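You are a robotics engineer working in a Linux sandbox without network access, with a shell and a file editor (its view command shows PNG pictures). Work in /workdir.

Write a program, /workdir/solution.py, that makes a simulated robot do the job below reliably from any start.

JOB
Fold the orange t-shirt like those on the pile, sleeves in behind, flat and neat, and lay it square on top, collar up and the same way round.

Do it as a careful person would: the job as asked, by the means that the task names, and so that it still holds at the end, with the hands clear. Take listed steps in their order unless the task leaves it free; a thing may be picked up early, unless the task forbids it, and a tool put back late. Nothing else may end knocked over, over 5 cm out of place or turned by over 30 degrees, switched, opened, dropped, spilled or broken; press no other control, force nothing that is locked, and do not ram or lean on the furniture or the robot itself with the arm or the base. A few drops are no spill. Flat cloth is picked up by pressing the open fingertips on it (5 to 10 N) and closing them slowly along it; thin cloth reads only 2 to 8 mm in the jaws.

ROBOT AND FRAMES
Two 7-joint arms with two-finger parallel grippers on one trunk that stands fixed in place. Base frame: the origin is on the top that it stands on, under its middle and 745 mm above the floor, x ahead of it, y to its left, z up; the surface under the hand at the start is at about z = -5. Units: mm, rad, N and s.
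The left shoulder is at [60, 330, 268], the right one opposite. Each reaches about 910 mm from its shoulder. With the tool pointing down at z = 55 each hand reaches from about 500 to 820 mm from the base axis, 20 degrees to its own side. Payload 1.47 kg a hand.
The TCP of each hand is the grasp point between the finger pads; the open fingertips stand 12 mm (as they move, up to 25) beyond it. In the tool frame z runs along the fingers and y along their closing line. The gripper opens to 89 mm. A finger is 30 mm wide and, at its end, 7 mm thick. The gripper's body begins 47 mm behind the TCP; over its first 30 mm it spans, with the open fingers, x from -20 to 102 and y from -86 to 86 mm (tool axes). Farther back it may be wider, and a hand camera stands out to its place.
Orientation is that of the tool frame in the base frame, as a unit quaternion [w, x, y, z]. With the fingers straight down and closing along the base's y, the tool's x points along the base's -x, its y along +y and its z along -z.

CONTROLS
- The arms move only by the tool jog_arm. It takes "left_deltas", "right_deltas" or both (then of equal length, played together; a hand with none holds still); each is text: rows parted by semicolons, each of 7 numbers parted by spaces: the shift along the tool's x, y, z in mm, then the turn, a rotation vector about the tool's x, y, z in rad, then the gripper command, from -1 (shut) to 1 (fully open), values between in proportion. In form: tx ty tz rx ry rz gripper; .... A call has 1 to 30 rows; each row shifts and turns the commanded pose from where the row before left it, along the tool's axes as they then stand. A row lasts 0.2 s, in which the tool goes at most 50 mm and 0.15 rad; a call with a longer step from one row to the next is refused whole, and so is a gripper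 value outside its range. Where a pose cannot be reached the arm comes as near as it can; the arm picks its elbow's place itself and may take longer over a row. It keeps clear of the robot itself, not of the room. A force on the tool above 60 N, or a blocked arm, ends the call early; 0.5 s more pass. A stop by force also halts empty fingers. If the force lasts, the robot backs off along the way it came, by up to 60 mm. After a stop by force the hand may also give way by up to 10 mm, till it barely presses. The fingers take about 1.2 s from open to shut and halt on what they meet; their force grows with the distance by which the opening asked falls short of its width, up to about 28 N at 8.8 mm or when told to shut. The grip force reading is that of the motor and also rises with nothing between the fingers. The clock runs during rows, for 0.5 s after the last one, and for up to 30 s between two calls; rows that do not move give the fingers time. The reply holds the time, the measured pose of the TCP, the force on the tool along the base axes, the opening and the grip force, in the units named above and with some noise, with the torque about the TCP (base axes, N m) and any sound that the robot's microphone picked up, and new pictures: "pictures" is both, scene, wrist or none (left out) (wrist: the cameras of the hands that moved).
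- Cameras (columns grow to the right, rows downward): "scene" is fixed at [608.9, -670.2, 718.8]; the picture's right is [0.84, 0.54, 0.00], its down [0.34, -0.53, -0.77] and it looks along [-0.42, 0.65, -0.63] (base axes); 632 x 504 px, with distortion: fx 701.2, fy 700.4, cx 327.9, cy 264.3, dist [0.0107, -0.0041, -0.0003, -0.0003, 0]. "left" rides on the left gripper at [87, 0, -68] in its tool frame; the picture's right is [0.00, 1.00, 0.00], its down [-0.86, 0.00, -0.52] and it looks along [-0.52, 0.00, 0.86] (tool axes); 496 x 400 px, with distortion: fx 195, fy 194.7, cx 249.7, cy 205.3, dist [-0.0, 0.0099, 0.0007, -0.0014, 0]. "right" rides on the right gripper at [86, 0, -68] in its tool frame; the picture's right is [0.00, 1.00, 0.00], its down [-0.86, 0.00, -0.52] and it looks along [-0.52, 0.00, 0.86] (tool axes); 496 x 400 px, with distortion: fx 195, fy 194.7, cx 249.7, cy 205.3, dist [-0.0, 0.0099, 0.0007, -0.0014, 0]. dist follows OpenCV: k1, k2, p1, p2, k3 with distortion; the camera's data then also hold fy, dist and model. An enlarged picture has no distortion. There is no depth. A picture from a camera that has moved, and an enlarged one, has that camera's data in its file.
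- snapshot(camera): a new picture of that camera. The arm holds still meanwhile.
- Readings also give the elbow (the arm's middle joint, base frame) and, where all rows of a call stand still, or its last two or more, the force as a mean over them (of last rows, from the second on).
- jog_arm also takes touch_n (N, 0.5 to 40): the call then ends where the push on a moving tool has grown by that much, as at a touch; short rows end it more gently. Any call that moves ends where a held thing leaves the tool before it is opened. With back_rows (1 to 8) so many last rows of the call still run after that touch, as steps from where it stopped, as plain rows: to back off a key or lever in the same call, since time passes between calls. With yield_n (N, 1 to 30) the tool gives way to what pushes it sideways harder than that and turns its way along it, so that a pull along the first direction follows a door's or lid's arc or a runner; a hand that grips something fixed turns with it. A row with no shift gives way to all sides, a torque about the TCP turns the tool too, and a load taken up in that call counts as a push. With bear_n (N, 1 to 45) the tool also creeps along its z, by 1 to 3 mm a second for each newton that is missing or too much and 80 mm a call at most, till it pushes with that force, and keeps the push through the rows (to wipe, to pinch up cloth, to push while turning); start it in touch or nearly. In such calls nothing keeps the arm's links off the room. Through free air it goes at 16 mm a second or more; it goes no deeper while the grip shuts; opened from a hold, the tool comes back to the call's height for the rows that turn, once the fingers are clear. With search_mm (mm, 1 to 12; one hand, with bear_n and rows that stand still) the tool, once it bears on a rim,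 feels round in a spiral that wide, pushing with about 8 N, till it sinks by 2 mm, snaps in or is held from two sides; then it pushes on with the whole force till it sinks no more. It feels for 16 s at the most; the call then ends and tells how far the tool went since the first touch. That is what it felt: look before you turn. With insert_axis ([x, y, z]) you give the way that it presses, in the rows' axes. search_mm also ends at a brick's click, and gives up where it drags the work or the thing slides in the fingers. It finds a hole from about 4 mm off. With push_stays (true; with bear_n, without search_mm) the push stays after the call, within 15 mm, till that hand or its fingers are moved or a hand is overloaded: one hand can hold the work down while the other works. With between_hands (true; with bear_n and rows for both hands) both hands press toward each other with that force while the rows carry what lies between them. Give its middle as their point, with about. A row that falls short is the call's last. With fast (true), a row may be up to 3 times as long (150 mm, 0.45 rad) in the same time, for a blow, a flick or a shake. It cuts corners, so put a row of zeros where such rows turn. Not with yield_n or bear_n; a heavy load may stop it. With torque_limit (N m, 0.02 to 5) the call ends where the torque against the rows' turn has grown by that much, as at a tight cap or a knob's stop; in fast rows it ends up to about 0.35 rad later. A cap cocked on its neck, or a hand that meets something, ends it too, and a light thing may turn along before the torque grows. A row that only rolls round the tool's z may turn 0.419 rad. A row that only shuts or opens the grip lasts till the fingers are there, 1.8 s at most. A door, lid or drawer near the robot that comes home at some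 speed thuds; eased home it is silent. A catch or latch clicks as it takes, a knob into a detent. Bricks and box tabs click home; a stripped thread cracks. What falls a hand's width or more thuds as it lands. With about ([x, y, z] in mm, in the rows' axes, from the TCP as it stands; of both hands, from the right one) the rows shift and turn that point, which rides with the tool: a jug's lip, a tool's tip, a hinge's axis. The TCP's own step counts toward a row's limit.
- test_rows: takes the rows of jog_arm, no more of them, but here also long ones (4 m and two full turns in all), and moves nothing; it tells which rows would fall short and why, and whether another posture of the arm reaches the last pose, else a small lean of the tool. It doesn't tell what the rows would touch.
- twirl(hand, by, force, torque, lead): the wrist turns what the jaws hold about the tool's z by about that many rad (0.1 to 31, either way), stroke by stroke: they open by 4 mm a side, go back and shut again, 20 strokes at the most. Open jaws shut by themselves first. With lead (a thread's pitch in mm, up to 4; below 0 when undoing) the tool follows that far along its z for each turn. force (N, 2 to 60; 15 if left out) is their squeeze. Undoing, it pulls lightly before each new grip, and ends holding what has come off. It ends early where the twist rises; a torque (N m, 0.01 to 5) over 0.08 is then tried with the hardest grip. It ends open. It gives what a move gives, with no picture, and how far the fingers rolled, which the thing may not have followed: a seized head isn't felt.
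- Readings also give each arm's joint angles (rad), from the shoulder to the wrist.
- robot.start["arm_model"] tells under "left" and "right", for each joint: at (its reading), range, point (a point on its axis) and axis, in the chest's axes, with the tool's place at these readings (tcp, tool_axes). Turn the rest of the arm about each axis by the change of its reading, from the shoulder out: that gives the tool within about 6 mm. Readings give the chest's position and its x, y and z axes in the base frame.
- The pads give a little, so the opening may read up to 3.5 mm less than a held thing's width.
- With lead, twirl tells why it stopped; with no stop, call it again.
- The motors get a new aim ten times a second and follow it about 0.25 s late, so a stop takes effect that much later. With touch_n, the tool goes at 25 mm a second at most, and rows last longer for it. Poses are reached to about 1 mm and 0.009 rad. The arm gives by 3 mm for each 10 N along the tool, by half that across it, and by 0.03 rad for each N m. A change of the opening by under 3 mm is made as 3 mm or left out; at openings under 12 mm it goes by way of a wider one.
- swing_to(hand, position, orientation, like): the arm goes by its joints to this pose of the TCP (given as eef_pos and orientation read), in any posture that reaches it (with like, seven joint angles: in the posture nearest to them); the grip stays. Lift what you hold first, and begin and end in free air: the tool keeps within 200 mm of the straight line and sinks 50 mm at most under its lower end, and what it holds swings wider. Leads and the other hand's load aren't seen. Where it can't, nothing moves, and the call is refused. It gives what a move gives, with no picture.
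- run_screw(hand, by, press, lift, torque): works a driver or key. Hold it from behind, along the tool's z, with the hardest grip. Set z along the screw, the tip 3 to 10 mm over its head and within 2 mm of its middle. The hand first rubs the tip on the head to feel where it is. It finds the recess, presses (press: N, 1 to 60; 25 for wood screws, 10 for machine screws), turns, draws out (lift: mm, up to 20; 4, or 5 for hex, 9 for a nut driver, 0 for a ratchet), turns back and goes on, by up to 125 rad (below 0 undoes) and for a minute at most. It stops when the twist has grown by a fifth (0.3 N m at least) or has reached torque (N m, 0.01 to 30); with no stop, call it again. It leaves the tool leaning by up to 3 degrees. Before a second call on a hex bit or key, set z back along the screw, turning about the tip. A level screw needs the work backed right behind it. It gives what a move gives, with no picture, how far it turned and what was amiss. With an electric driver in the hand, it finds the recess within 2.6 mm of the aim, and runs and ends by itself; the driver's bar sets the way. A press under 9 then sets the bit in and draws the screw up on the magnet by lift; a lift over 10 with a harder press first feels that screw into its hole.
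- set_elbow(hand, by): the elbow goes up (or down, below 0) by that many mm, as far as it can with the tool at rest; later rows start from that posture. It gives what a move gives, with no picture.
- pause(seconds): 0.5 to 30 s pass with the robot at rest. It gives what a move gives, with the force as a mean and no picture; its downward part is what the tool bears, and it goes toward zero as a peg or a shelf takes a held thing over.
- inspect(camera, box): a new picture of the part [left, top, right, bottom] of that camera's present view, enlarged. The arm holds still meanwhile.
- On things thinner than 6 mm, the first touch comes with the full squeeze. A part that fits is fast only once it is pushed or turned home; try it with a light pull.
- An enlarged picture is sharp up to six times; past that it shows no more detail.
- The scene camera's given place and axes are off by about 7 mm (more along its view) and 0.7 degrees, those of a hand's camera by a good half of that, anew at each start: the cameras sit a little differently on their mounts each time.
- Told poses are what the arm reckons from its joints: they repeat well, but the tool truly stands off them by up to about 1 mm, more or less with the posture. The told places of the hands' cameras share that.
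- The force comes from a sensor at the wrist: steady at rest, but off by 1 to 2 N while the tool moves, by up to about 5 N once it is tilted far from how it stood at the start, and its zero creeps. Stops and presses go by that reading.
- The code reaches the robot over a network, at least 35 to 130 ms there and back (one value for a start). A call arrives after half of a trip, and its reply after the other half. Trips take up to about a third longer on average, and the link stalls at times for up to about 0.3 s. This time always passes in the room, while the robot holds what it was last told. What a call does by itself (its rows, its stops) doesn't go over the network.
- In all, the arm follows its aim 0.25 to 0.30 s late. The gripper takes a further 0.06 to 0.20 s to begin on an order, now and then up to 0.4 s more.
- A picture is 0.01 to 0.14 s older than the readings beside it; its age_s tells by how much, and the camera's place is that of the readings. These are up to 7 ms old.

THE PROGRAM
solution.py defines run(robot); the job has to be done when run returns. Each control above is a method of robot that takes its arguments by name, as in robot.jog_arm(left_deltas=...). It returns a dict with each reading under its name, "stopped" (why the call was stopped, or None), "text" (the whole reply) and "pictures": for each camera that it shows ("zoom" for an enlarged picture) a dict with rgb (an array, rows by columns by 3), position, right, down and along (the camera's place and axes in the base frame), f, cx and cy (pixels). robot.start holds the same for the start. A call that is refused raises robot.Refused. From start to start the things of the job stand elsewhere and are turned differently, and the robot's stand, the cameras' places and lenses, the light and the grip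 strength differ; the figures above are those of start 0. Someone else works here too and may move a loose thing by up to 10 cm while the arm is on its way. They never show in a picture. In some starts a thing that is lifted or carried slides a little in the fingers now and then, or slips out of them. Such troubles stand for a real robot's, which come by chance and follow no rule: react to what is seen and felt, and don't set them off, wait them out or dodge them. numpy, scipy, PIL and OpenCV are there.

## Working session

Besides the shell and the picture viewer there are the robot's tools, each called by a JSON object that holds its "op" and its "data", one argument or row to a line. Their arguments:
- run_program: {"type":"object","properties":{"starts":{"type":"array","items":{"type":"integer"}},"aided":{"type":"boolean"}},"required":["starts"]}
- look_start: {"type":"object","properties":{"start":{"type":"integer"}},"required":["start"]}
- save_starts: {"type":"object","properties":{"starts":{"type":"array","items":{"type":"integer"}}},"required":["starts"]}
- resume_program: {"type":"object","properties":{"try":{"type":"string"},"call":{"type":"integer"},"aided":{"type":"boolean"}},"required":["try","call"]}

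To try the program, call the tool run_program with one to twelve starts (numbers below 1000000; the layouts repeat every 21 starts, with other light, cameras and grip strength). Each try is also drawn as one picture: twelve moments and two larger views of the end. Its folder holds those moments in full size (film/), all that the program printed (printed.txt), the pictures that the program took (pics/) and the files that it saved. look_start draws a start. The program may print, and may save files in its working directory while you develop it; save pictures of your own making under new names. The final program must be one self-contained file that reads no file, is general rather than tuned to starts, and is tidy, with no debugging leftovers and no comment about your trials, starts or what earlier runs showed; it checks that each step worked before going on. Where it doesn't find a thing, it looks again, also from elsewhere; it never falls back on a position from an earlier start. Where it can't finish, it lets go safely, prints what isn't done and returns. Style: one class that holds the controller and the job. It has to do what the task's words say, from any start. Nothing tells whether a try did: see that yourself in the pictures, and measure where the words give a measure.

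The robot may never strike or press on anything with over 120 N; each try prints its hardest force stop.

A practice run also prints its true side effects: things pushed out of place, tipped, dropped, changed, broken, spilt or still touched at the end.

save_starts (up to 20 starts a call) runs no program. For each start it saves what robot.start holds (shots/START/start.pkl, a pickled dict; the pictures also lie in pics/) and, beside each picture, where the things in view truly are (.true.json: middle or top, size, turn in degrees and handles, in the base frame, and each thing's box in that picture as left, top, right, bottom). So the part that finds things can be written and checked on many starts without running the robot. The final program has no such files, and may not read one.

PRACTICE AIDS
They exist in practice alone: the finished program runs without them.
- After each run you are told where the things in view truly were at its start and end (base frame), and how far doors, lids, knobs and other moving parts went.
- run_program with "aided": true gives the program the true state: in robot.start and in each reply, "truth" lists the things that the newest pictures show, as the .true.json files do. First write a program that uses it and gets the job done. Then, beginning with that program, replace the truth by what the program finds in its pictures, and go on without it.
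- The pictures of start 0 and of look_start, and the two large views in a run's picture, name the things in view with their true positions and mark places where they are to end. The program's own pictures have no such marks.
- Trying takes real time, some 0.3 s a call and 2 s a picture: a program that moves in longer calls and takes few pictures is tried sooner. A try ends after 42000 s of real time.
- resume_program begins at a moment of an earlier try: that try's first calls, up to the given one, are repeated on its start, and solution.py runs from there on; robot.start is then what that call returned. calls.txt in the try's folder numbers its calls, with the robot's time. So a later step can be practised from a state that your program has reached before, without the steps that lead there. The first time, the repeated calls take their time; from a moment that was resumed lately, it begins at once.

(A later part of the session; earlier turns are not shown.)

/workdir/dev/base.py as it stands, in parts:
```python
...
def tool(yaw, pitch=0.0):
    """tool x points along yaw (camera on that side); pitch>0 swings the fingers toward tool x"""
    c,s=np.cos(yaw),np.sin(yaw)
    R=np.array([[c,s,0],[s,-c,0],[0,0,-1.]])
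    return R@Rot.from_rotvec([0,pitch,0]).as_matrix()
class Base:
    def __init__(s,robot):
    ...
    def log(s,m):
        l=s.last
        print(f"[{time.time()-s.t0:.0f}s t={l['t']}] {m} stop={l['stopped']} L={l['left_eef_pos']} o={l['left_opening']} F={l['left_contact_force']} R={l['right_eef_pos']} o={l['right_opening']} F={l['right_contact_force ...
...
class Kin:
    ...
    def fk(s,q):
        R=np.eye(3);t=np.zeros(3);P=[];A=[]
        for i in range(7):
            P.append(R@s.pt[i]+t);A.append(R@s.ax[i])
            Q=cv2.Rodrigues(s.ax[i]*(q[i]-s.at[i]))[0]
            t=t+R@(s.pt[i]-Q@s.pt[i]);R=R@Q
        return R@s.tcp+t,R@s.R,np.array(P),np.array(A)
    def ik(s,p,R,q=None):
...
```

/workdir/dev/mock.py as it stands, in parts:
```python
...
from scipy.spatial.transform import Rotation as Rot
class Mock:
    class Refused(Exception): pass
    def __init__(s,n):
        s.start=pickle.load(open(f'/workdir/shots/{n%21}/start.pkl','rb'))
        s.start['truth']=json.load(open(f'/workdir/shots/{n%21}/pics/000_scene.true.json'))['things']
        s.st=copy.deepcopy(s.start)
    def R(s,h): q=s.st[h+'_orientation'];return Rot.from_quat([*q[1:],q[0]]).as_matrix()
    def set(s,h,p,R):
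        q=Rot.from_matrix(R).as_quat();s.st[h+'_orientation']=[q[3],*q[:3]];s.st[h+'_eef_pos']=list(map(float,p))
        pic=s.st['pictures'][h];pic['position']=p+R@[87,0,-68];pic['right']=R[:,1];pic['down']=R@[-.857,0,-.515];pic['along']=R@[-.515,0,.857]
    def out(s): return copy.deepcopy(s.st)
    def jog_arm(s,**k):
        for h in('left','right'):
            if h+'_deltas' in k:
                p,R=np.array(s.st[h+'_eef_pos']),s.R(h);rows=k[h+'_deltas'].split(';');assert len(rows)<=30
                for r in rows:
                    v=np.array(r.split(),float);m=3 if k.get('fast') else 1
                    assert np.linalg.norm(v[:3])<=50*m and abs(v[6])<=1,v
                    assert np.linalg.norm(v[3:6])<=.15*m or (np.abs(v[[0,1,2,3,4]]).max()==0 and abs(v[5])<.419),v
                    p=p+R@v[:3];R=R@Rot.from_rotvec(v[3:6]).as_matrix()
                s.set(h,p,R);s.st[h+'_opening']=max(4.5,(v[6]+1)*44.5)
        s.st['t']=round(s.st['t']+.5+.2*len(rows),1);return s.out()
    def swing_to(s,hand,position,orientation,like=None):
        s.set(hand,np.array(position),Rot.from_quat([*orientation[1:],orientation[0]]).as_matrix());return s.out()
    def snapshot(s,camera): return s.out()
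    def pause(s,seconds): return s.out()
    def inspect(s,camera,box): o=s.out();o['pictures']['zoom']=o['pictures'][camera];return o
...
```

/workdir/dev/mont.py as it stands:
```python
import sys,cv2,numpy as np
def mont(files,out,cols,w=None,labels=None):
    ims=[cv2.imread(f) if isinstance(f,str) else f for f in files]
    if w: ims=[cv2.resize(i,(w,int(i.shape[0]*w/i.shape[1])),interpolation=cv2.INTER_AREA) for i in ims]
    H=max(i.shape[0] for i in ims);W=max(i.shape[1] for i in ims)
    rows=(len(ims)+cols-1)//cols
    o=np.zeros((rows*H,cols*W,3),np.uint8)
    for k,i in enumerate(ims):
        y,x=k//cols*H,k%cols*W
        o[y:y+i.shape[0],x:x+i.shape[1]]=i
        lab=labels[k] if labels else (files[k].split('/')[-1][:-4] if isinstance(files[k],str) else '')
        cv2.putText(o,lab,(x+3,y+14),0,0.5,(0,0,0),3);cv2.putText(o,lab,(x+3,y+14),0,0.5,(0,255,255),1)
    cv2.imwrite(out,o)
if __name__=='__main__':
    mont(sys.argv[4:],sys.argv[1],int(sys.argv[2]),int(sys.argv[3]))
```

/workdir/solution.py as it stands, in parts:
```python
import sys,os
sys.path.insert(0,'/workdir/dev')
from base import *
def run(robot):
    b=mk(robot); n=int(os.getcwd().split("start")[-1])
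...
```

{"op": "run_program", "data": {
  "starts": [0,4,9,16,21,25,30,37,42,46,51,58],
  "aided": true
}}

```text
start 0: the program ran to its end; ended at 40 s after 22 calls; force stops 0; side effects: none; picture: runs/009_start0/film.png
truly, at the start (base frame, mm): orange t-shirt middle [255.0, -180.0, 21.0], its own corners (two of the hem, then the upper outer ends) [[271.0, -169.0, -3.0], [204.0, -164.0, -3.0], [162.0, -161.0, 1.0], [353.0, -169.0, -4.0]], the middle of its top edge [161.0, -114.0, -3.0], 24% lying open; folded blue t-shirt middle [241.0, -515.0, 27.0], turned -67.0 degrees; folded green t-shirt middle [249.0, -501.0, 5.0], turned -70.0 degrees
truly, at the end (base frame, mm): orange t-shirt middle [424.0, -293.0, 13.0], its own corners (two of the hem, then the upper outer ends) [[426.0, -210.0, -3.0], [587.0, -319.0, -3.0], [452.0, -347.0, -4.0], [224.0, -274.0, -3.0]], the middle of its top edge [391.0, -239.0, -3.0], 32% lying open; folded blue t-shirt middle [241.0, -515.0, 27.0], turned -67.0 degrees; folded green t-shirt middle [249.0, -501.0, 5.0], turned -70.0 degrees

start 4: the program ran to its end; ended at 41 s after 22 calls; force stops 0; side effects: none; picture: runs/009_start4/film.png
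truly, at the start (base frame, mm): orange t-shirt middle [266.0, -110.0, 18.0], its own corners (two of the hem, then the upper outer ends) [[285.0, -113.0, -7.0], [241.0, -63.0, -7.0], [212.0, -32.0, -3.0], [345.0, -170.0, -7.0]], the middle of its top edge [244.0, 3.0, -6.0], 24% lying open; folded blue t-shirt middle [256.0, -481.0, 23.0], turned -92.0 degrees; folded green t-shirt middle [267.0, -477.0, 2.0], turned -95.0 degrees
truly, at the end (base frame, mm): orange t-shirt middle [433.0, -302.0, 11.0], its own corners (two of the hem, then the upper outer ends) [[513.0, -239.0, 3.0], [574.0, -337.0, -6.0], [406.0, -325.0, -7.0], [235.0, -270.0, -6.0]], the middle of its top edge [410.0, -299.0, -1.0], 28% lying open; folded blue t-shirt middle [256.0, -481.0, 23.0], turned -92.0 degrees; folded green t-shirt middle [267.0, -477.0, 2.0], turned -95.0 degrees

start 9: the program ran to its end; ended at 40 s after 22 calls; force stops 0; side effects: none; picture: runs/009_start9/film.png
truly, at the start (base frame, mm): orange t-shirt middle [240.0, -14.0, 24.0], its own corners (two of the hem, then the upper outer ends) [[258.0, -7.0, 0.0], [195.0, 14.0, 0.0], [154.0, 26.0, 4.0], [339.0, -25.0, 0.0]], the middle of its top edge [164.0, 72.0, 0.0], 24% lying open; folded blue t-shirt middle [277.0, -471.0, 30.0], turned -102.0 degrees; folded green t-shirt middle [287.0, -474.0, 9.0], turned -105.0 degrees
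truly, at the end (base frame, mm): orange t-shirt middle [432.0, -308.0, 19.0], its own corners (two of the hem, then the upper outer ends) [[494.0, -215.0, 10.0], [539.0, -341.0, 0.0], [399.0, -283.0, 0.0], [244.0, -279.0, 4.0]], the middle of its top edge [392.0, -232.0, 0.0], 28% lying open; folded blue t-shirt middle [277.0, -471.0, 30.0], turned -102.0 degrees; folded green t-shirt middle [287.0, -474.0, 9.0], turned -105.0 degrees

start 16: the program ran to its end; ended at 41 s after 22 calls; force stops 0; side effects: none; picture: runs/009_start16/film.png
truly, at the start (base frame, mm): orange t-shirt middle [177.0, -138.0, 20.0], its own corners (two of the hem, then the upper outer ends) [[194.0, -145.0, -5.0], [162.0, -86.0, -4.0], [141.0, -50.0, 0.0], [241.0, -213.0, -5.0]], the middle of its top edge [180.0, -23.0, -4.0], 24% lying open; folded blue t-shirt middle [62.0, -570.0, 25.0], turned -103.0 degrees; folded green t-shirt middle [72.0, -572.0, 4.0], turned -106.0 degrees
truly, at the end (base frame, mm): orange t-shirt middle [429.0, -298.0, 13.0], its own corners (two of the hem, then the upper outer ends) [[503.0, -232.0, -4.0], [558.0, -328.0, -5.0], [422.0, -340.0, -5.0], [228.0, -276.0, -5.0]], the middle of its top edge [409.0, -284.0, -3.0], 28% lying open; folded blue t-shirt middle [62.0, -570.0, 25.0], turned -103.0 degrees; folded green t-shirt middle [72.0, -572.0, 4.0], turned -106.0 degrees

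start 21: the program ran to its end; ended at 37 s after 23 calls; force stops 1, the hardest at 71 N; side effects: wh tee is still touched; picture: runs/009_start21/film.png
truly, at the start (base frame, mm): orange t-shirt middle [255.0, -180.0, 21.0], its own corners (two of the hem, then the upper outer ends) [[271.0, -169.0, -3.0], [204.0, -164.0, -3.0], [162.0, -161.0, 1.0], [353.0, -169.0, -4.0]], the middle of its top edge [161.0, -114.0, -3.0], 24% lying open; folded blue t-shirt middle [241.0, -515.0, 27.0], turned -67.0 degrees; folded green t-shirt middle [249.0, -501.0, 5.0], turned -70.0 degrees
truly, at the end (base frame, mm): orange t-shirt middle [439.0, 254.0, 25.0], its own corners (two of the hem, then the upper outer ends) [[414.0, 311.0, -3.0], [570.0, 372.0, -3.0], [542.0, 226.0, -4.0], [360.0, 171.0, 36.0]], the middle of its top edge [375.0, 243.0, 15.0], 30% lying open; folded blue t-shirt middle [241.0, -515.0, 27.0], turned -67.0 degrees; folded green t-shirt middle [249.0, -501.0, 5.0], turned -70.0 degrees

start 25: the program ran to its end; ended at 42 s after 23 calls; force stops 1, the hardest at 73 N; side effects: none; picture: runs/009_start25/film.png
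truly, at the start (base frame, mm): orange t-shirt middle [266.0, -110.0, 18.0], its own corners (two of the hem, then the upper outer ends) [[285.0, -113.0, -7.0], [241.0, -63.0, -7.0], [212.0, -32.0, -3.0], [345.0, -170.0, -7.0]], the middle of its top edge [244.0, 3.0, -6.0], 24% lying open; folded blue t-shirt middle [256.0, -481.0, 23.0], turned -92.0 degrees; folded green t-shirt middle [267.0, -477.0, 2.0], turned -95.0 degrees
truly, at the end (base frame, mm): orange t-shirt middle [469.0, 247.0, 12.0], its own corners (two of the hem, then the upper outer ends) [[627.0, 195.0, 13.0], [572.0, 247.0, -6.0], [575.0, 271.0, -1.0], [397.0, 176.0, 12.0]], the middle of its top edge [403.0, 288.0, 4.0], 27% lying open; folded blue t-shirt middle [256.0, -481.0, 23.0], turned -92.0 degrees; folded green t-shirt middle [267.0, -477.0, 2.0], turned -95.0 degrees

start 30: the program ran to its end; ended at 43 s after 23 calls; force stops 1, the hardest at 75 N; side effects: none; picture: runs/009_start30/film.png
truly, at the start (base frame, mm): orange t-shirt middle [240.0, -14.0, 24.0], its own corners (two of the hem, then the upper outer ends) [[258.0, -7.0, 0.0], [195.0, 14.0, 0.0], [154.0, 26.0, 4.0], [339.0, -25.0, 0.0]], the middle of its top edge [164.0, 72.0, 0.0], 24% lying open; folded blue t-shirt middle [277.0, -471.0, 30.0], turned -102.0 degrees; folded green t-shirt middle [287.0, -474.0, 9.0], turned -105.0 degrees
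truly, at the end (base frame, mm): orange t-shirt middle [476.0, 258.0, 17.0], its own corners (two of the hem, then the upper outer ends) [[408.0, 272.0, 0.0], [543.0, 341.0, 0.0], [676.0, 247.0, 2.0], [324.0, 248.0, 1.0]], the middle of its top edge [510.0, 177.0, 1.0], 34% lying open; folded blue t-shirt middle [277.0, -471.0, 30.0], turned -102.0 degrees; folded green t-shirt middle [287.0, -474.0, 9.0], turned -105.0 degrees

start 37: the program ran to its end; ended at 46 s after 23 calls; force stops 1, the hardest at 66 N; side effects: none; picture: runs/009_start37/film.png
truly, at the start (base frame, mm): orange t-shirt middle [177.0, -138.0, 20.0], its own corners (two of the hem, then the upper outer ends) [[194.0, -145.0, -5.0], [162.0, -86.0, -4.0], [141.0, -50.0, 0.0], [241.0, -213.0, -5.0]], the middle of its top edge [180.0, -23.0, -4.0], 24% lying open
truly, at the end (base frame, mm): orange t-shirt middle [438.0, 210.0, 12.0], its own corners (two of the hem, then the upper outer ends) [[611.0, 235.0, 11.0], [622.0, 188.0, -3.0], [518.0, 258.0, -5.0], [402.0, 129.0, 10.0]], the middle of its top edge [345.0, 210.0, -4.0], 30% lying open; folded blue t-shirt middle [62.0, -570.0, 25.0], turned -103.0 degrees; folded green t-shirt middle [72.0, -572.0, 4.0], turned -106.0 degrees

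start 42: the program ran to its end; ended at 33 s after 16 calls; force stops 0; side effects: none; picture: runs/009_start42/film.png
truly, at the start (base frame, mm): orange t-shirt middle [255.0, -180.0, 21.0], its own corners (two of the hem, then the upper outer ends) [[271.0, -169.0, -3.0], [204.0, -164.0, -3.0], [162.0, -161.0, 1.0], [353.0, -169.0, -4.0]], the middle of its top edge [161.0, -114.0, -3.0], 24% lying open; folded blue t-shirt middle [241.0, -515.0, 27.0], turned -67.0 degrees; folded green t-shirt middle [249.0, -501.0, 5.0], turned -70.0 degrees
truly, at the end (base frame, mm): orange t-shirt middle [568.0, -195.0, 17.0], its own corners (two of the hem, then the upper outer ends) [[642.0, -172.0, 6.0], [672.0, -217.0, -3.0], [560.0, -271.0, -4.0], [615.0, -52.0, -4.0]], the middle of its top edge [508.0, -194.0, -3.0], 30% lying open; folded blue t-shirt middle [241.0, -515.0, 27.0], turned -67.0 degrees; folded green t-shirt middle [249.0, -501.0, 5.0], turned -70.0 degrees

start 46: the program ran to its end; ended at 46 s after 23 calls; force stops 1, the hardest at 65 N; side effects: none; picture: runs/009_start46/film.png
truly, at the start (base frame, mm): orange t-shirt middle [266.0, -110.0, 18.0], its own corners (two of the hem, then the upper outer ends) [[285.0, -113.0, -7.0], [241.0, -63.0, -7.0], [212.0, -32.0, -3.0], [345.0, -170.0, -7.0]], the middle of its top edge [244.0, 3.0, -6.0], 24% lying open; folded blue t-shirt middle [256.0, -481.0, 23.0], turned -92.0 degrees; folded green t-shirt middle [267.0, -477.0, 2.0], turned -95.0 degrees
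truly, at the end (base frame, mm): orange t-shirt middle [565.0, 240.0, 9.0], its own corners (two of the hem, then the upper outer ends) [[536.0, 270.0, 50.0], [590.0, 134.0, 27.0], [481.0, 135.0, -5.0], [468.0, 364.0, -7.0]], the middle of its top edge [574.0, 327.0, -5.0], 33% lying open; folded blue t-shirt middle [256.0, -481.0, 23.0], turned -92.0 degrees; folded green t-shirt middle [267.0, -477.0, 2.0], turned -95.0 degrees

start 51: the program ran to its end; ended at 40 s after 23 calls; force stops 0; side effects: none; picture: runs/009_start51/film.png
truly, at the start (base frame, mm): orange t-shirt middle [240.0, -14.0, 24.0], its own corners (two of the hem, then the upper outer ends) [[258.0, -7.0, 0.0], [195.0, 14.0, 0.0], [154.0, 26.0, 4.0], [339.0, -25.0, 0.0]], the middle of its top edge [164.0, 72.0, 0.0], 24% lying open; folded blue t-shirt middle [277.0, -471.0, 30.0], turned -102.0 degrees; folded green t-shirt middle [287.0, -474.0, 9.0], turned -105.0 degrees
truly, at the end (base frame, mm): orange t-shirt middle [421.0, -283.0, 16.0], its own corners (two of the hem, then the upper outer ends) [[498.0, -215.0, 21.0], [497.0, -355.0, 0.0], [423.0, -259.0, 1.0], [265.0, -269.0, 11.0]], the middle of its top edge [423.0, -219.0, 24.0], 31% lying open; folded blue t-shirt middle [277.0, -471.0, 30.0], turned -102.0 degrees; folded green t-shirt middle [287.0, -474.0, 9.0], turned -105.0 degrees

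start 58: the program ran to its end; ended at 42 s after 23 calls; force stops 2, the hardest at 90 N; side effects: none; picture: runs/009_start58/film.png
truly, at the start (base frame, mm): orange t-shirt middle [177.0, -138.0, 20.0], its own corners (two of the hem, then the upper outer ends) [[194.0, -145.0, -5.0], [162.0, -86.0, -4.0], [141.0, -50.0, 0.0], [241.0, -213.0, -5.0]], the middle of its top edge [180.0, -23.0, -4.0], 24% lying open; folded blue t-shirt middle [62.0, -570.0, 25.0], turned -103.0 degrees; folded green t-shirt middle [72.0, -572.0, 4.0], turned -106.0 degrees
truly, at the end (base frame, mm): orange t-shirt middle [426.0, -259.0, 13.0], its own corners (two of the hem, then the upper outer ends) [[517.0, -319.0, 27.0], [493.0, -257.0, -4.0], [463.0, -177.0, -2.0], [241.0, -268.0, 9.0]], the middle of its top edge [459.0, -212.0, 39.0], 27% lying open; folded blue t-shirt middle [62.0, -570.0, 25.0], turned -103.0 degrees; folded green t-shirt middle [72.0, -572.0, 4.0], turned -106.0 degrees
```

```bash
cd /workdir; for s in 0 25; do sed -e 's/; the commanded pose[^L]*L=/ L=/' -e 's/own=.*top=[0-9.]*//' runs/009_start$s/log.txt | grep -v ' w2[0-5]'| cut -c1-230; done; tail -qn1 runs/009_start*/log.txt | cut -c1-16 | tr '\n' ' '; ls runs/009_start0/pics runs/009_start25/pics | grep png | tr '\n' ' '
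python3 dev/mont.py dev/m.png 4 420 $(for s in 0 4; do ls runs/009_start$s/pics/*left.png | sed -n 2,5p; done) $(for s in 21 25 30 37 42 46 51 58; do ls runs/009_start$s/pics/*zoom.png | head -1; done)
```

```text
[87s t=10.5] pinch  L=380 300 350 o=88.8 F=[0.1, -0.3, 0.1] R=371 -156 24 o=4.3 F=[-0.4, -0.5, 6.3] 
[241s t=16.3] hang   L=300 260 220 o=88.8 F=[0.2, -0.7, 0.3] R=399 -19 636 o=4.0 F=[0.6, 1.4, -0.8] 
[296s t=19.3] second   L=300 257 220 o=0.0 F=[0.4, -0.1, 0.5] R=399 -19 636 o=4.0 F=[0.5, 1.3, -0.7] 
[348s t=21.4] spread   L=520 182 450 o=0.0 F=[0.1, 0.1, 0.0] R=522 -180 451 o=4.0 F=[0.9, 0.0, 0.3] 
[367s t=22.2] w192  L=519 191 450 o=0.0 F=[0.1, -0.5, 0.0] R=520 -192 449 o=4.0 F=[0.8, -0.1, 0.1] 
[464s t=26.9] w264  L=519 264 451 o=0.0 F=[0.0, -0.2, 0.1] R=520 -265 450 o=4.0 F=[0.8, 0.2, 0.2] 
[482s t=27.7] w276  L=520 276 449 o=0.0 F=[0.0, -0.4, -0.2] R=520 -275 450 o=4.0 F=[0.9, -0.2, -0.1] 
[665s t=34.6] down   L=227 270 45 o=0.0 F=[0.2, -0.2, -0.1] R=228 -271 44 o=4.0 F=[1.2, -0.3, 0.7] ['left hand out of reach, approached as far as the arm can: row 15 (row 15: joint 4 at its end (1 is at the shoulder); short by 30.
[716s t=40.2] flat   L=326 2 466 o=88.8 F=[0.2, -0.2, -0.2] R=331 -420 330 o=88.8 F=[0.2, 0.1, 0.0] 
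[141s t=13.2] pinch  L=380 300 350 o=88.9 F=[0.1, 0.4, 0.0] R=366 -171 21 o=4.3 F=[-0.5, -1.3, 5.5] 
[223s t=16.6] laid  L=400 420 350 o=88.9 F=[-0.1, 0.1, 0.0] R=399 97 473 o=4.3 F=[-0.2, -0.2, -0.5] ['right hand out of reach, approached as far as the arm can: row 13 (row 13: the arm is stretched; short by 6.0 mm and 0.0 rad)']
[270s t=18.9] look   L=373 89 382 o=88.9 F=[7.1, 33.2, -2.1] R=404 87 481 o=3.9 F=[-7.1, -33.3, 1.7] 
[384s t=22.9] pinch  L=389 85 352 o=3.5 F=[0.0, 6.5, 3.2] R=414 79 464 o=4.3 F=[-0.5, -6.7, -4.0] 
[434s t=24.4] spread  stopped in row 5 (right hand): the held thing left the tool L=390 -0 174 o=3.5 F=[-0.4, 0.2, 0.0] R=412 81 465 o=0.0 F=[-0.1, 0.0, 0.0] 
[497s t=27.0] w192  L=519 192 450 o=3.5 F=[-0.2, -0.1, -0.8] R=520 -192 450 o=0.0 F=[-0.3, -0.1, 0.2] 
[619s t=32.2] w264  L=520 263 450 o=3.5 F=[0.2, 0.3, -1.1] R=520 -264 450 o=0.0 F=[-0.1, 0.0, 0.0] 
[636s t=33.0] w276  L=520 276 450 o=3.5 F=[-0.2, 0.2, -0.7] R=520 -276 450 o=0.0 F=[-0.4, 0.0, 0.0] 
[746s t=38.3] down   L=310 271 63 o=3.5 F=[0.2, 0.3, -0.3] R=286 -271 57 o=0.0 F=[-0.2, -0.3, 0.1] ['left hand out of reach, approached as far as the arm can: row 13 (row 13: joint 4 at its end (1 is at the shoulder); short by 23.
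[799s t=42.0] flat   L=311 269 67 o=88.9 F=[0.1, -0.1, -0.2] R=264 -294 111 o=88.9 F=[0.1, -0.2, 0.0] ["left hand out of reach, approached as far as the arm can: row 1 (row 1: the arm would meet the robot's body; short by 40.0 mm 
[716s t=40.2] fl [747s t=40.7] fl [729s t=36.5] fl [799s t=42.0] fl [805s t=42.5] fl [877s t=46.0] fl [698s t=41.2] fl [616s t=33.3] fl [758s t=46.0] fl [750s t=39.9] fl [746s t=41.7] fl [751s t=39.8] fl 000_left.png 000_right.png 000_scene.png 008_left.png 009_left.png 010_left.png 011_left.png 011_right.png 011_scene.png 021_left.png 021_right.png 021_scene.png 025_left.png 026_zoom.png 000_left.png 000_right.png 000_scene.png 008_left.png 010_zoom.png 013_left.png 013_right.png 013_scene.png 023_left.png 023_right.png 023_scene.png 026_left.png 027_zoom.png 
```

View /workdir/dev/m.png

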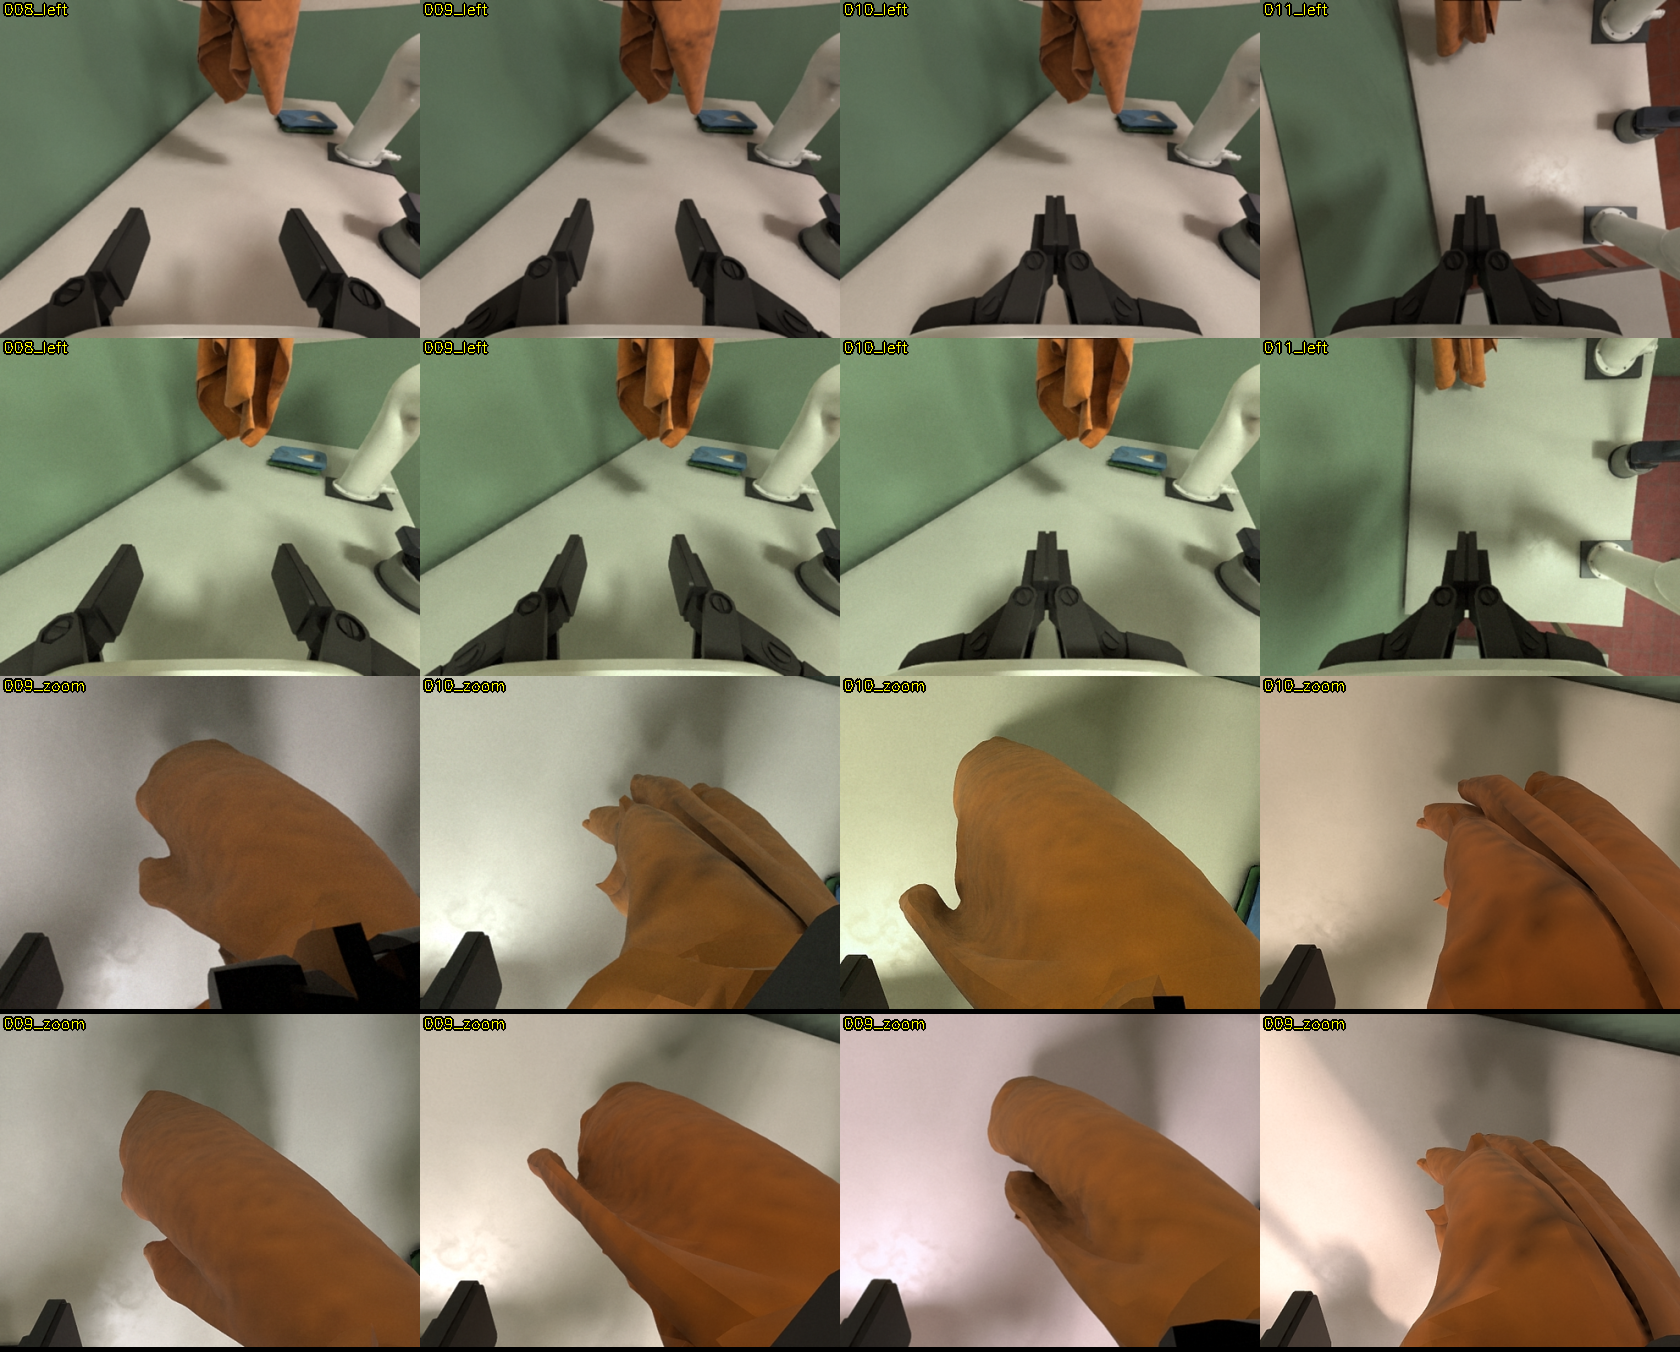

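```bash
cd /workdir; grep -ho "out of reach.*" runs/009_start*/log.txt | sed -e 's/row [0-9]*//g' -e 's/short by.*//' | sort | uniq -c
python3 - <<'E'
import pickle
for s in (0,4,42):
    r=pickle.load(open(f'/workdir/runs/009_start{s}/flat.pkl','rb'))['wide']; print(r['left_joint angles'],r['right_joint angles'],r['left_elbow'],r['right_elbow'])
E
cat >> dev/base.py <<'E'
HANDBALLS=np.array([[0,0,0,25],[0,45,-45,40],[0,-45,-45,40],[0,0,-100,62],[88,0,-80,32],[0,0,-165,55]],float)
def balls(k,q):
    p,R,P,A=k.fk(q)
    out=[np.c_[p+HANDBALLS[:,:3]@R.T,HANDBALLS[:,3]]]
    for a,b,r in((P[1],P[3],70),(P[3],P[5],62),(P[5],p-R[:,2]*200,58)):
        f=np.linspace(0,1,5)[:,None];out.append(np.c_[a+f*(b-a),np.full(5,r)])
    return np.vstack(out)
def gap(a,b): return (np.linalg.norm(a[:,None,:3]-b[None,:,:3],axis=2)-a[:,None,3]-b[None,:,3]).min()
def lean(h,p,yaw,a):
    """fingers swung outward from the shoulder by a"""
    d=np.array([p[0]-60,p[1]-(330 if h=="left" else -330),0.]);d/=np.linalg.norm(d)
    return Rot.from_rotvec(np.cross(d,[0,0,1])*a).as_matrix()@tool(yaw)
_play=Base.play
def play(s,paths,**kw):
    r=_play(s,paths,**kw)
    if "out of reach" in r["text"] or (r["stopped"] and "touch_n" not in kw):
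        s.log("ABORT"); raise SystemExit
    return r
Base.play=play
E
python3 - <<'E'
s=open('/workdir/dev/mock.py').read()
s=s.replace("class Mock:","sys.path.insert(0,'/workdir/dev')\nimport base\nclass Mock:")
s=s.replace("        s.st=copy.deepcopy(s.start)\n","""        s.st=copy.deepcopy(s.start)
        s.k={h:base.Kin(s.start['arm_model'][h],np.array(s.start['chest position'])) for h in base.HANDS};s.q={h:np.array(s.start[h+'_joint angles']) for h in base.HANDS};s.n=0
    def check(s,poses):
        for h,(p,R) in poses.items():
            s.q[h][2]*=0.8;s.q[h],e=s.k[h].ik(p,R,s.q[h]);s.st[h+'_joint angles']=list(s.q[h])
            if e>0.01 and s.warn!=(s.n,h): s.warn=(s.n,h);print('call',s.n,h,'unreachable',p.round(),s.q[h].round(2))
        g=base.gap(*[base.balls(s.k[h],s.q[h]) for h in base.HANDS])
        if g<0 and s.warn!=(s.n,'c'): s.warn=(s.n,'c');print('call',s.n,'collision',g,{h:v[0].round() for h,v in poses.items()})
    warn=None
""")
s=s.replace("    def jog_arm(s,**k):\n","    def jog_arm(s,**k):\n        s.n+=1;tr={}\n")
s=s.replace("as_matrix()\n                s.set(h,p,R)","as_matrix();tr.setdefault(h,[]).append((p,R))\n                s.set(h,p,R)")
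s=s.replace("        s.st['t']=round(","        for i in range(len(rows)): s.check({h:t[i] for h,t in tr.items()})\n        s.st['t']=round(")
s=s.replace("like=None):\n","like=None):\n        s.n+=1;s.q[hand]=np.array(like)\n")
open('/workdir/dev/mock.py','w').write(s)
E
python3 dev/mock.py 0 21 42
```

```text
      7 out of reach, approached as far as the arm can:  (: joint 4 at its end (1 is at the shoulder); 
      1 out of reach, approached as far as the arm can:  (: joint 6, 7 at its end (1 is at the shoulder); 
      8 out of reach, approached as far as the arm can:  (: the arm is stretched; 
      6 out of reach, approached as far as the arm can:  (: the arm would meet the other arm; 
      6 out of reach, approached as far as the arm can:  (: the arm would meet the robot's body; 
call 6 left unreachable [279. 225. 199.] [-0.85 -0.83  0.    3.11  1.17  1.69 -2.46]
call 7 left unreachable [ 158. -154.   10.] [-1.04 -1.97  0.    3.11  2.05  1.83  0.31]
call 8 left unreachable [ 184. -130.   42.] [-1.28 -1.97  0.    3.11  2.11  2.1   0.12]
call 9 left unreachable [520. 192. 450.] [-3.   -1.03  0.    0.48  3.    3.06  3.  ]
call 10 left unreachable [520. 204. 450.] [-3.   -1.03  0.    0.48  3.    3.06  3.  ]
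call 11 left unreachable [520. 216. 450.] [-3.   -1.03  0.    0.48  3.    3.06  3.  ]
call 12 left unreachable [520. 228. 450.] [-3.   -1.03  0.    0.48  3.    3.06  3.  ]
call 13 left unreachable [520. 240. 450.] [-3.   -1.03  0.    0.48  3.    3.06  3.  ]
call 14 left unreachable [520. 252. 450.] [-3.   -1.03  0.    0.49  3.    3.06  3.  ]
call 15 left unreachable [520. 264. 450.] [-3.   -1.03  0.    0.49  3.    3.06  3.  ]
call 16 left unreachable [520. 276. 450.] [-3.   -1.03  0.    0.49  3.    3.06  3.  ]
call 17 left unreachable [547. 274. 427.] [-3.   -1.07  0.    0.45  3.    3.03  3.  ]
call 17 right unreachable [ 243. -271.   47.] [-0.12 -0.58  0.    3.11  0.76  0.76 -2.3 ]
call 17 left unreachable [200. 271.  35.] [-0.1  -1.12  0.    3.11  0.42  1.05  3.  ]
call 17 right unreachable [ 200. -271.   35.] [-0.67 -1.97  0.    3.11  0.57  1.94 -2.1 ]
call 18 left unreachable [200. 271.  35.] [-0.1  -1.12  0.    3.11  0.42  1.05  3.  ]
call 18 right unreachable [ 200. -271.   35.] [-0.67 -1.97  0.    3.11  0.57  1.94 -2.1 ]
call 18 left unreachable [200. 281.  73.] [-0.28 -1.16  0.    3.11  0.42  1.23  3.  ]
call 18 right unreachable [ 200. -281.   73.] [-0.41 -1.3   0.    3.11  0.47  1.35 -2.14]
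call 18 left unreachable [200. 291. 112.] [-0.43 -1.19  0.    3.11  0.42  1.4   3.  ]
call 18 right unreachable [ 200. -291.  112.] [-0.49 -1.23  0.    3.11  0.44  1.43 -2.18]
call 18 left unreachable [200. 301. 150.] [-0.57 -1.22  0.    3.1   0.42  1.55  3.  ]
call 19 left unreachable [210. 276. 176.] [-0.43 -1.36  0.    3.08  0.47  1.58  3.  ]
0 ok 27.1
call 5 right unreachable [400. 100. 480.] [ 0.9   0.66  0.    0.33 -0.    2.15  0.69]
call 7 collision -13.785927917885914 {'left': array([ 173., -165.,  104.])}
call 8 collision -21.560546739088323 {'left': array([ 173., -165.,   32.])}
call 9 right unreachable [ 400. -240.   90.] [ 0.26  2.01  0.   -0.   -0.02  3.06  0.03]
call 9 collision -8.136125131853518 {'left': array([ 170., -164.,   71.]), 'right': array([ 400., -240.,   90.])}
call 9 right unreachable [ 400. -240.   90.] [ 0.26  2.01  0.   -0.   -0.    3.06  0.05]
call 9 collision -9.237719972074515 {'left': array([ 166., -162.,  111.]), 'right': array([ 400., -240.,   90.])}
call 9 right unreachable [ 400. -240.   90.] [ 0.26  2.01  0.   -0.   -0.    3.06  0.05]
call 9 collision -9.511029068515313 {'left': array([ 162., -161.,  150.]), 'right': array([ 400., -240.,   90.])}
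call 9 right unreachable [ 409. -235.  118.] [ 0.19  2.01  0.   -0.    0.34  3.06  0.22]
call 10 right unreachable [ 520. -192.  450.] [-0.09  1.55  0.   -0.    1.2   2.61 -0.53]
call 11 right unreachable [ 520. -204.  450.] [-0.12  1.55  0.   -0.    1.21  2.61 -0.55]
call 12 right unreachable [ 520. -216.  450.] [-0.14  1.55  0.   -0.    1.22  2.61 -0.57]
call 13 right unreachable [ 520. -228.  450.] [-0.17  1.54  0.   -0.    1.22  2.62 -0.59]
call 14 right unreachable [ 520. -240.  450.] [-0.2   1.54  0.   -0.    1.23  2.62 -0.62]
call 15 right unreachable [ 520. -252.  450.] [-0.22  1.53  0.   -0.    1.23  2.62 -0.64]
call 16 right unreachable [ 520. -264.  450.] [-0.25  1.51  0.   -0.    1.22  2.63 -0.67]
call 17 right unreachable [ 520. -276.  450.] [-0.27  1.5   0.   -0.    1.22  2.63 -0.71]
call 18 right unreachable [ 547. -274.  427.] [-0.25  1.52  0.   -0.    1.13  2.6  -0.79]
call 18 left unreachable [243. 271.  47.] [-0.12 -0.58  0.    3.11  0.76  0.76 -2.31]
call 18 right unreachable [ 243. -271.   47.] [-0.66  2.01  0.   -0.    1.66  2.77 -0.63]
call 18 left unreachable [200. 271.  35.] [-0.29 -1.97  0.    3.11  0.43  1.77 -1.83]
call 18 right unreachable [ 200. -271.   35.] [-0.81  2.01  0.   -0.    1.79  2.82 -0.65]
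call 19 left unreachable [200. 271.  35.] [-0.29 -1.97  0.    3.11  0.43  1.77 -1.83]
call 19 right unreachable [ 200. -271.   35.] [-0.85  2.01  0.   -0.    1.81  2.82 -0.67]
call 19 left unreachable [200. 281.  73.] [-0.41 -1.3   0.    3.11  0.47  1.35 -2.14]
call 19 right unreachable [ 200. -281.   73.] [-0.89  2.01  0.   -0.    1.88  2.83 -0.64]
call 19 left unreachable [200. 291. 112.] [-0.49 -1.24  0.    3.11  0.44  1.43 -2.18]
call 19 right unreachable [ 200. -291.  112.] [-0.93  2.01  0.   -0.    1.95  2.84 -0.59]
call 20 right unreachable [ 211. -311.  165.] [-0.97  2.01  0.   -0.    1.99  2.83 -0.45]
21 ok 31.6
call 5 right unreachable [400. 100. 480.] [ 0.9   0.66  0.    0.33 -0.    2.15  0.69]
call 7 collision -3.830152571855976 {'left': array([ 232., -141.,  135.])}
call 8 collision -37.54681199713417 {'left': array([ 215., -168.,   32.])}
call 9 right unreachable [ 400. -240.   90.] [ 0.26  2.01  0.   -0.   -0.02  3.06  0.03]
call 9 collision -22.75475435082859 {'left': array([ 211., -167.,   71.]), 'right': array([ 400., -240.,   90.])}
call 9 right unreachable [ 400. -240.   90.] [ 0.26  2.01  0.   -0.   -0.    3.06  0.05]
call 9 collision -20.4955819562511 {'left': array([ 208., -165.,  111.]), 'right': array([ 400., -240.,   90.])}
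call 9 right unreachable [ 400. -240.   90.] [ 0.26  2.01  0.   -0.   -0.    3.06  0.05]
call 9 collision -15.605831542880978 {'left': array([ 204., -164.,  150.]), 'right': array([ 400., -240.,   90.])}
call 9 right unreachable [ 410. -235.  120.] [ 0.18  2.01  0.   -0.    0.36  3.06  0.23]
call 10 right unreachable [ 520. -192.  450.] [-0.09  1.55  0.   -0.    1.2   2.61 -0.53]
call 11 right unreachable [ 520. -204.  450.] [-0.12  1.55  0.   -0.    1.21  2.61 -0.55]
call 12 right unreachable [ 520. -216.  450.] [-0.14  1.55  0.   -0.    1.22  2.61 -0.57]
call 13 right unreachable [ 520. -228.  450.] [-0.17  1.54  0.   -0.    1.22  2.62 -0.59]
call 14 right unreachable [ 520. -240.  450.] [-0.2   1.54  0.   -0.    1.23  2.62 -0.62]
call 15 right unreachable [ 520. -252.  450.] [-0.22  1.53  0.   -0.    1.23  2.62 -0.64]
call 16 right unreachable [ 520. -264.  450.] [-0.25  1.52  0.   -0.    1.23  2.63 -0.67]
call 17 right unreachable [ 520. -276.  450.] [-0.27  1.5   0.   -0.    1.22  2.63 -0.71]
call 18 right unreachable [ 547. -274.  427.] [-0.25  1.52  0.   -0.    1.13  2.6  -0.79]
call 18 left unreachable [243. 271.  47.] [-0.11 -0.58  0.    3.11  0.76  0.76 -2.3 ]
call 18 right unreachable [ 243. -271.   47.] [-0.66  2.01  0.   -0.    1.66  2.77 -0.63]
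call 18 left unreachable [200. 271.  35.] [-0.67 -1.97  0.    3.11  0.57  1.94 -2.1 ]
call 18 right unreachable [ 200. -271.   35.] [-0.81  2.01  0.   -0.    1.79  2.82 -0.65]
call 19 left unreachable [200. 271.  35.] [-0.67 -1.97  0.    3.11  0.57  1.94 -2.1 ]
call 19 right unreachable [ 200. -271.   35.] [-0.85  2.01  0.   -0.    1.81  2.82 -0.67]
call 19 left unreachable [200. 281.  73.] [-0.41 -1.29  0.    3.11  0.47  1.35 -2.14]
call 19 right unreachable [ 200. -281.   73.] [-0.89  2.01  0.   -0.    1.88  2.83 -0.63]
call 19 left unreachable [200. 291. 112.] [-0.49 -1.23  0.    3.11  0.44  1.43 -2.18]
call 19 right unreachable [ 200. -291.  112.] [-0.93  2.01  0.   -0.    1.95  2.84 -0.59]
call 20 right unreachable [ 211. -311.  165.] [-0.97  2.01  0.   -0.    1.99  2.83 -0.45]
42 ok 31.4Traceback (most recent call last):
  File "<stdin>", line 3, in <module>
KeyError: 'left_joint angles'
```

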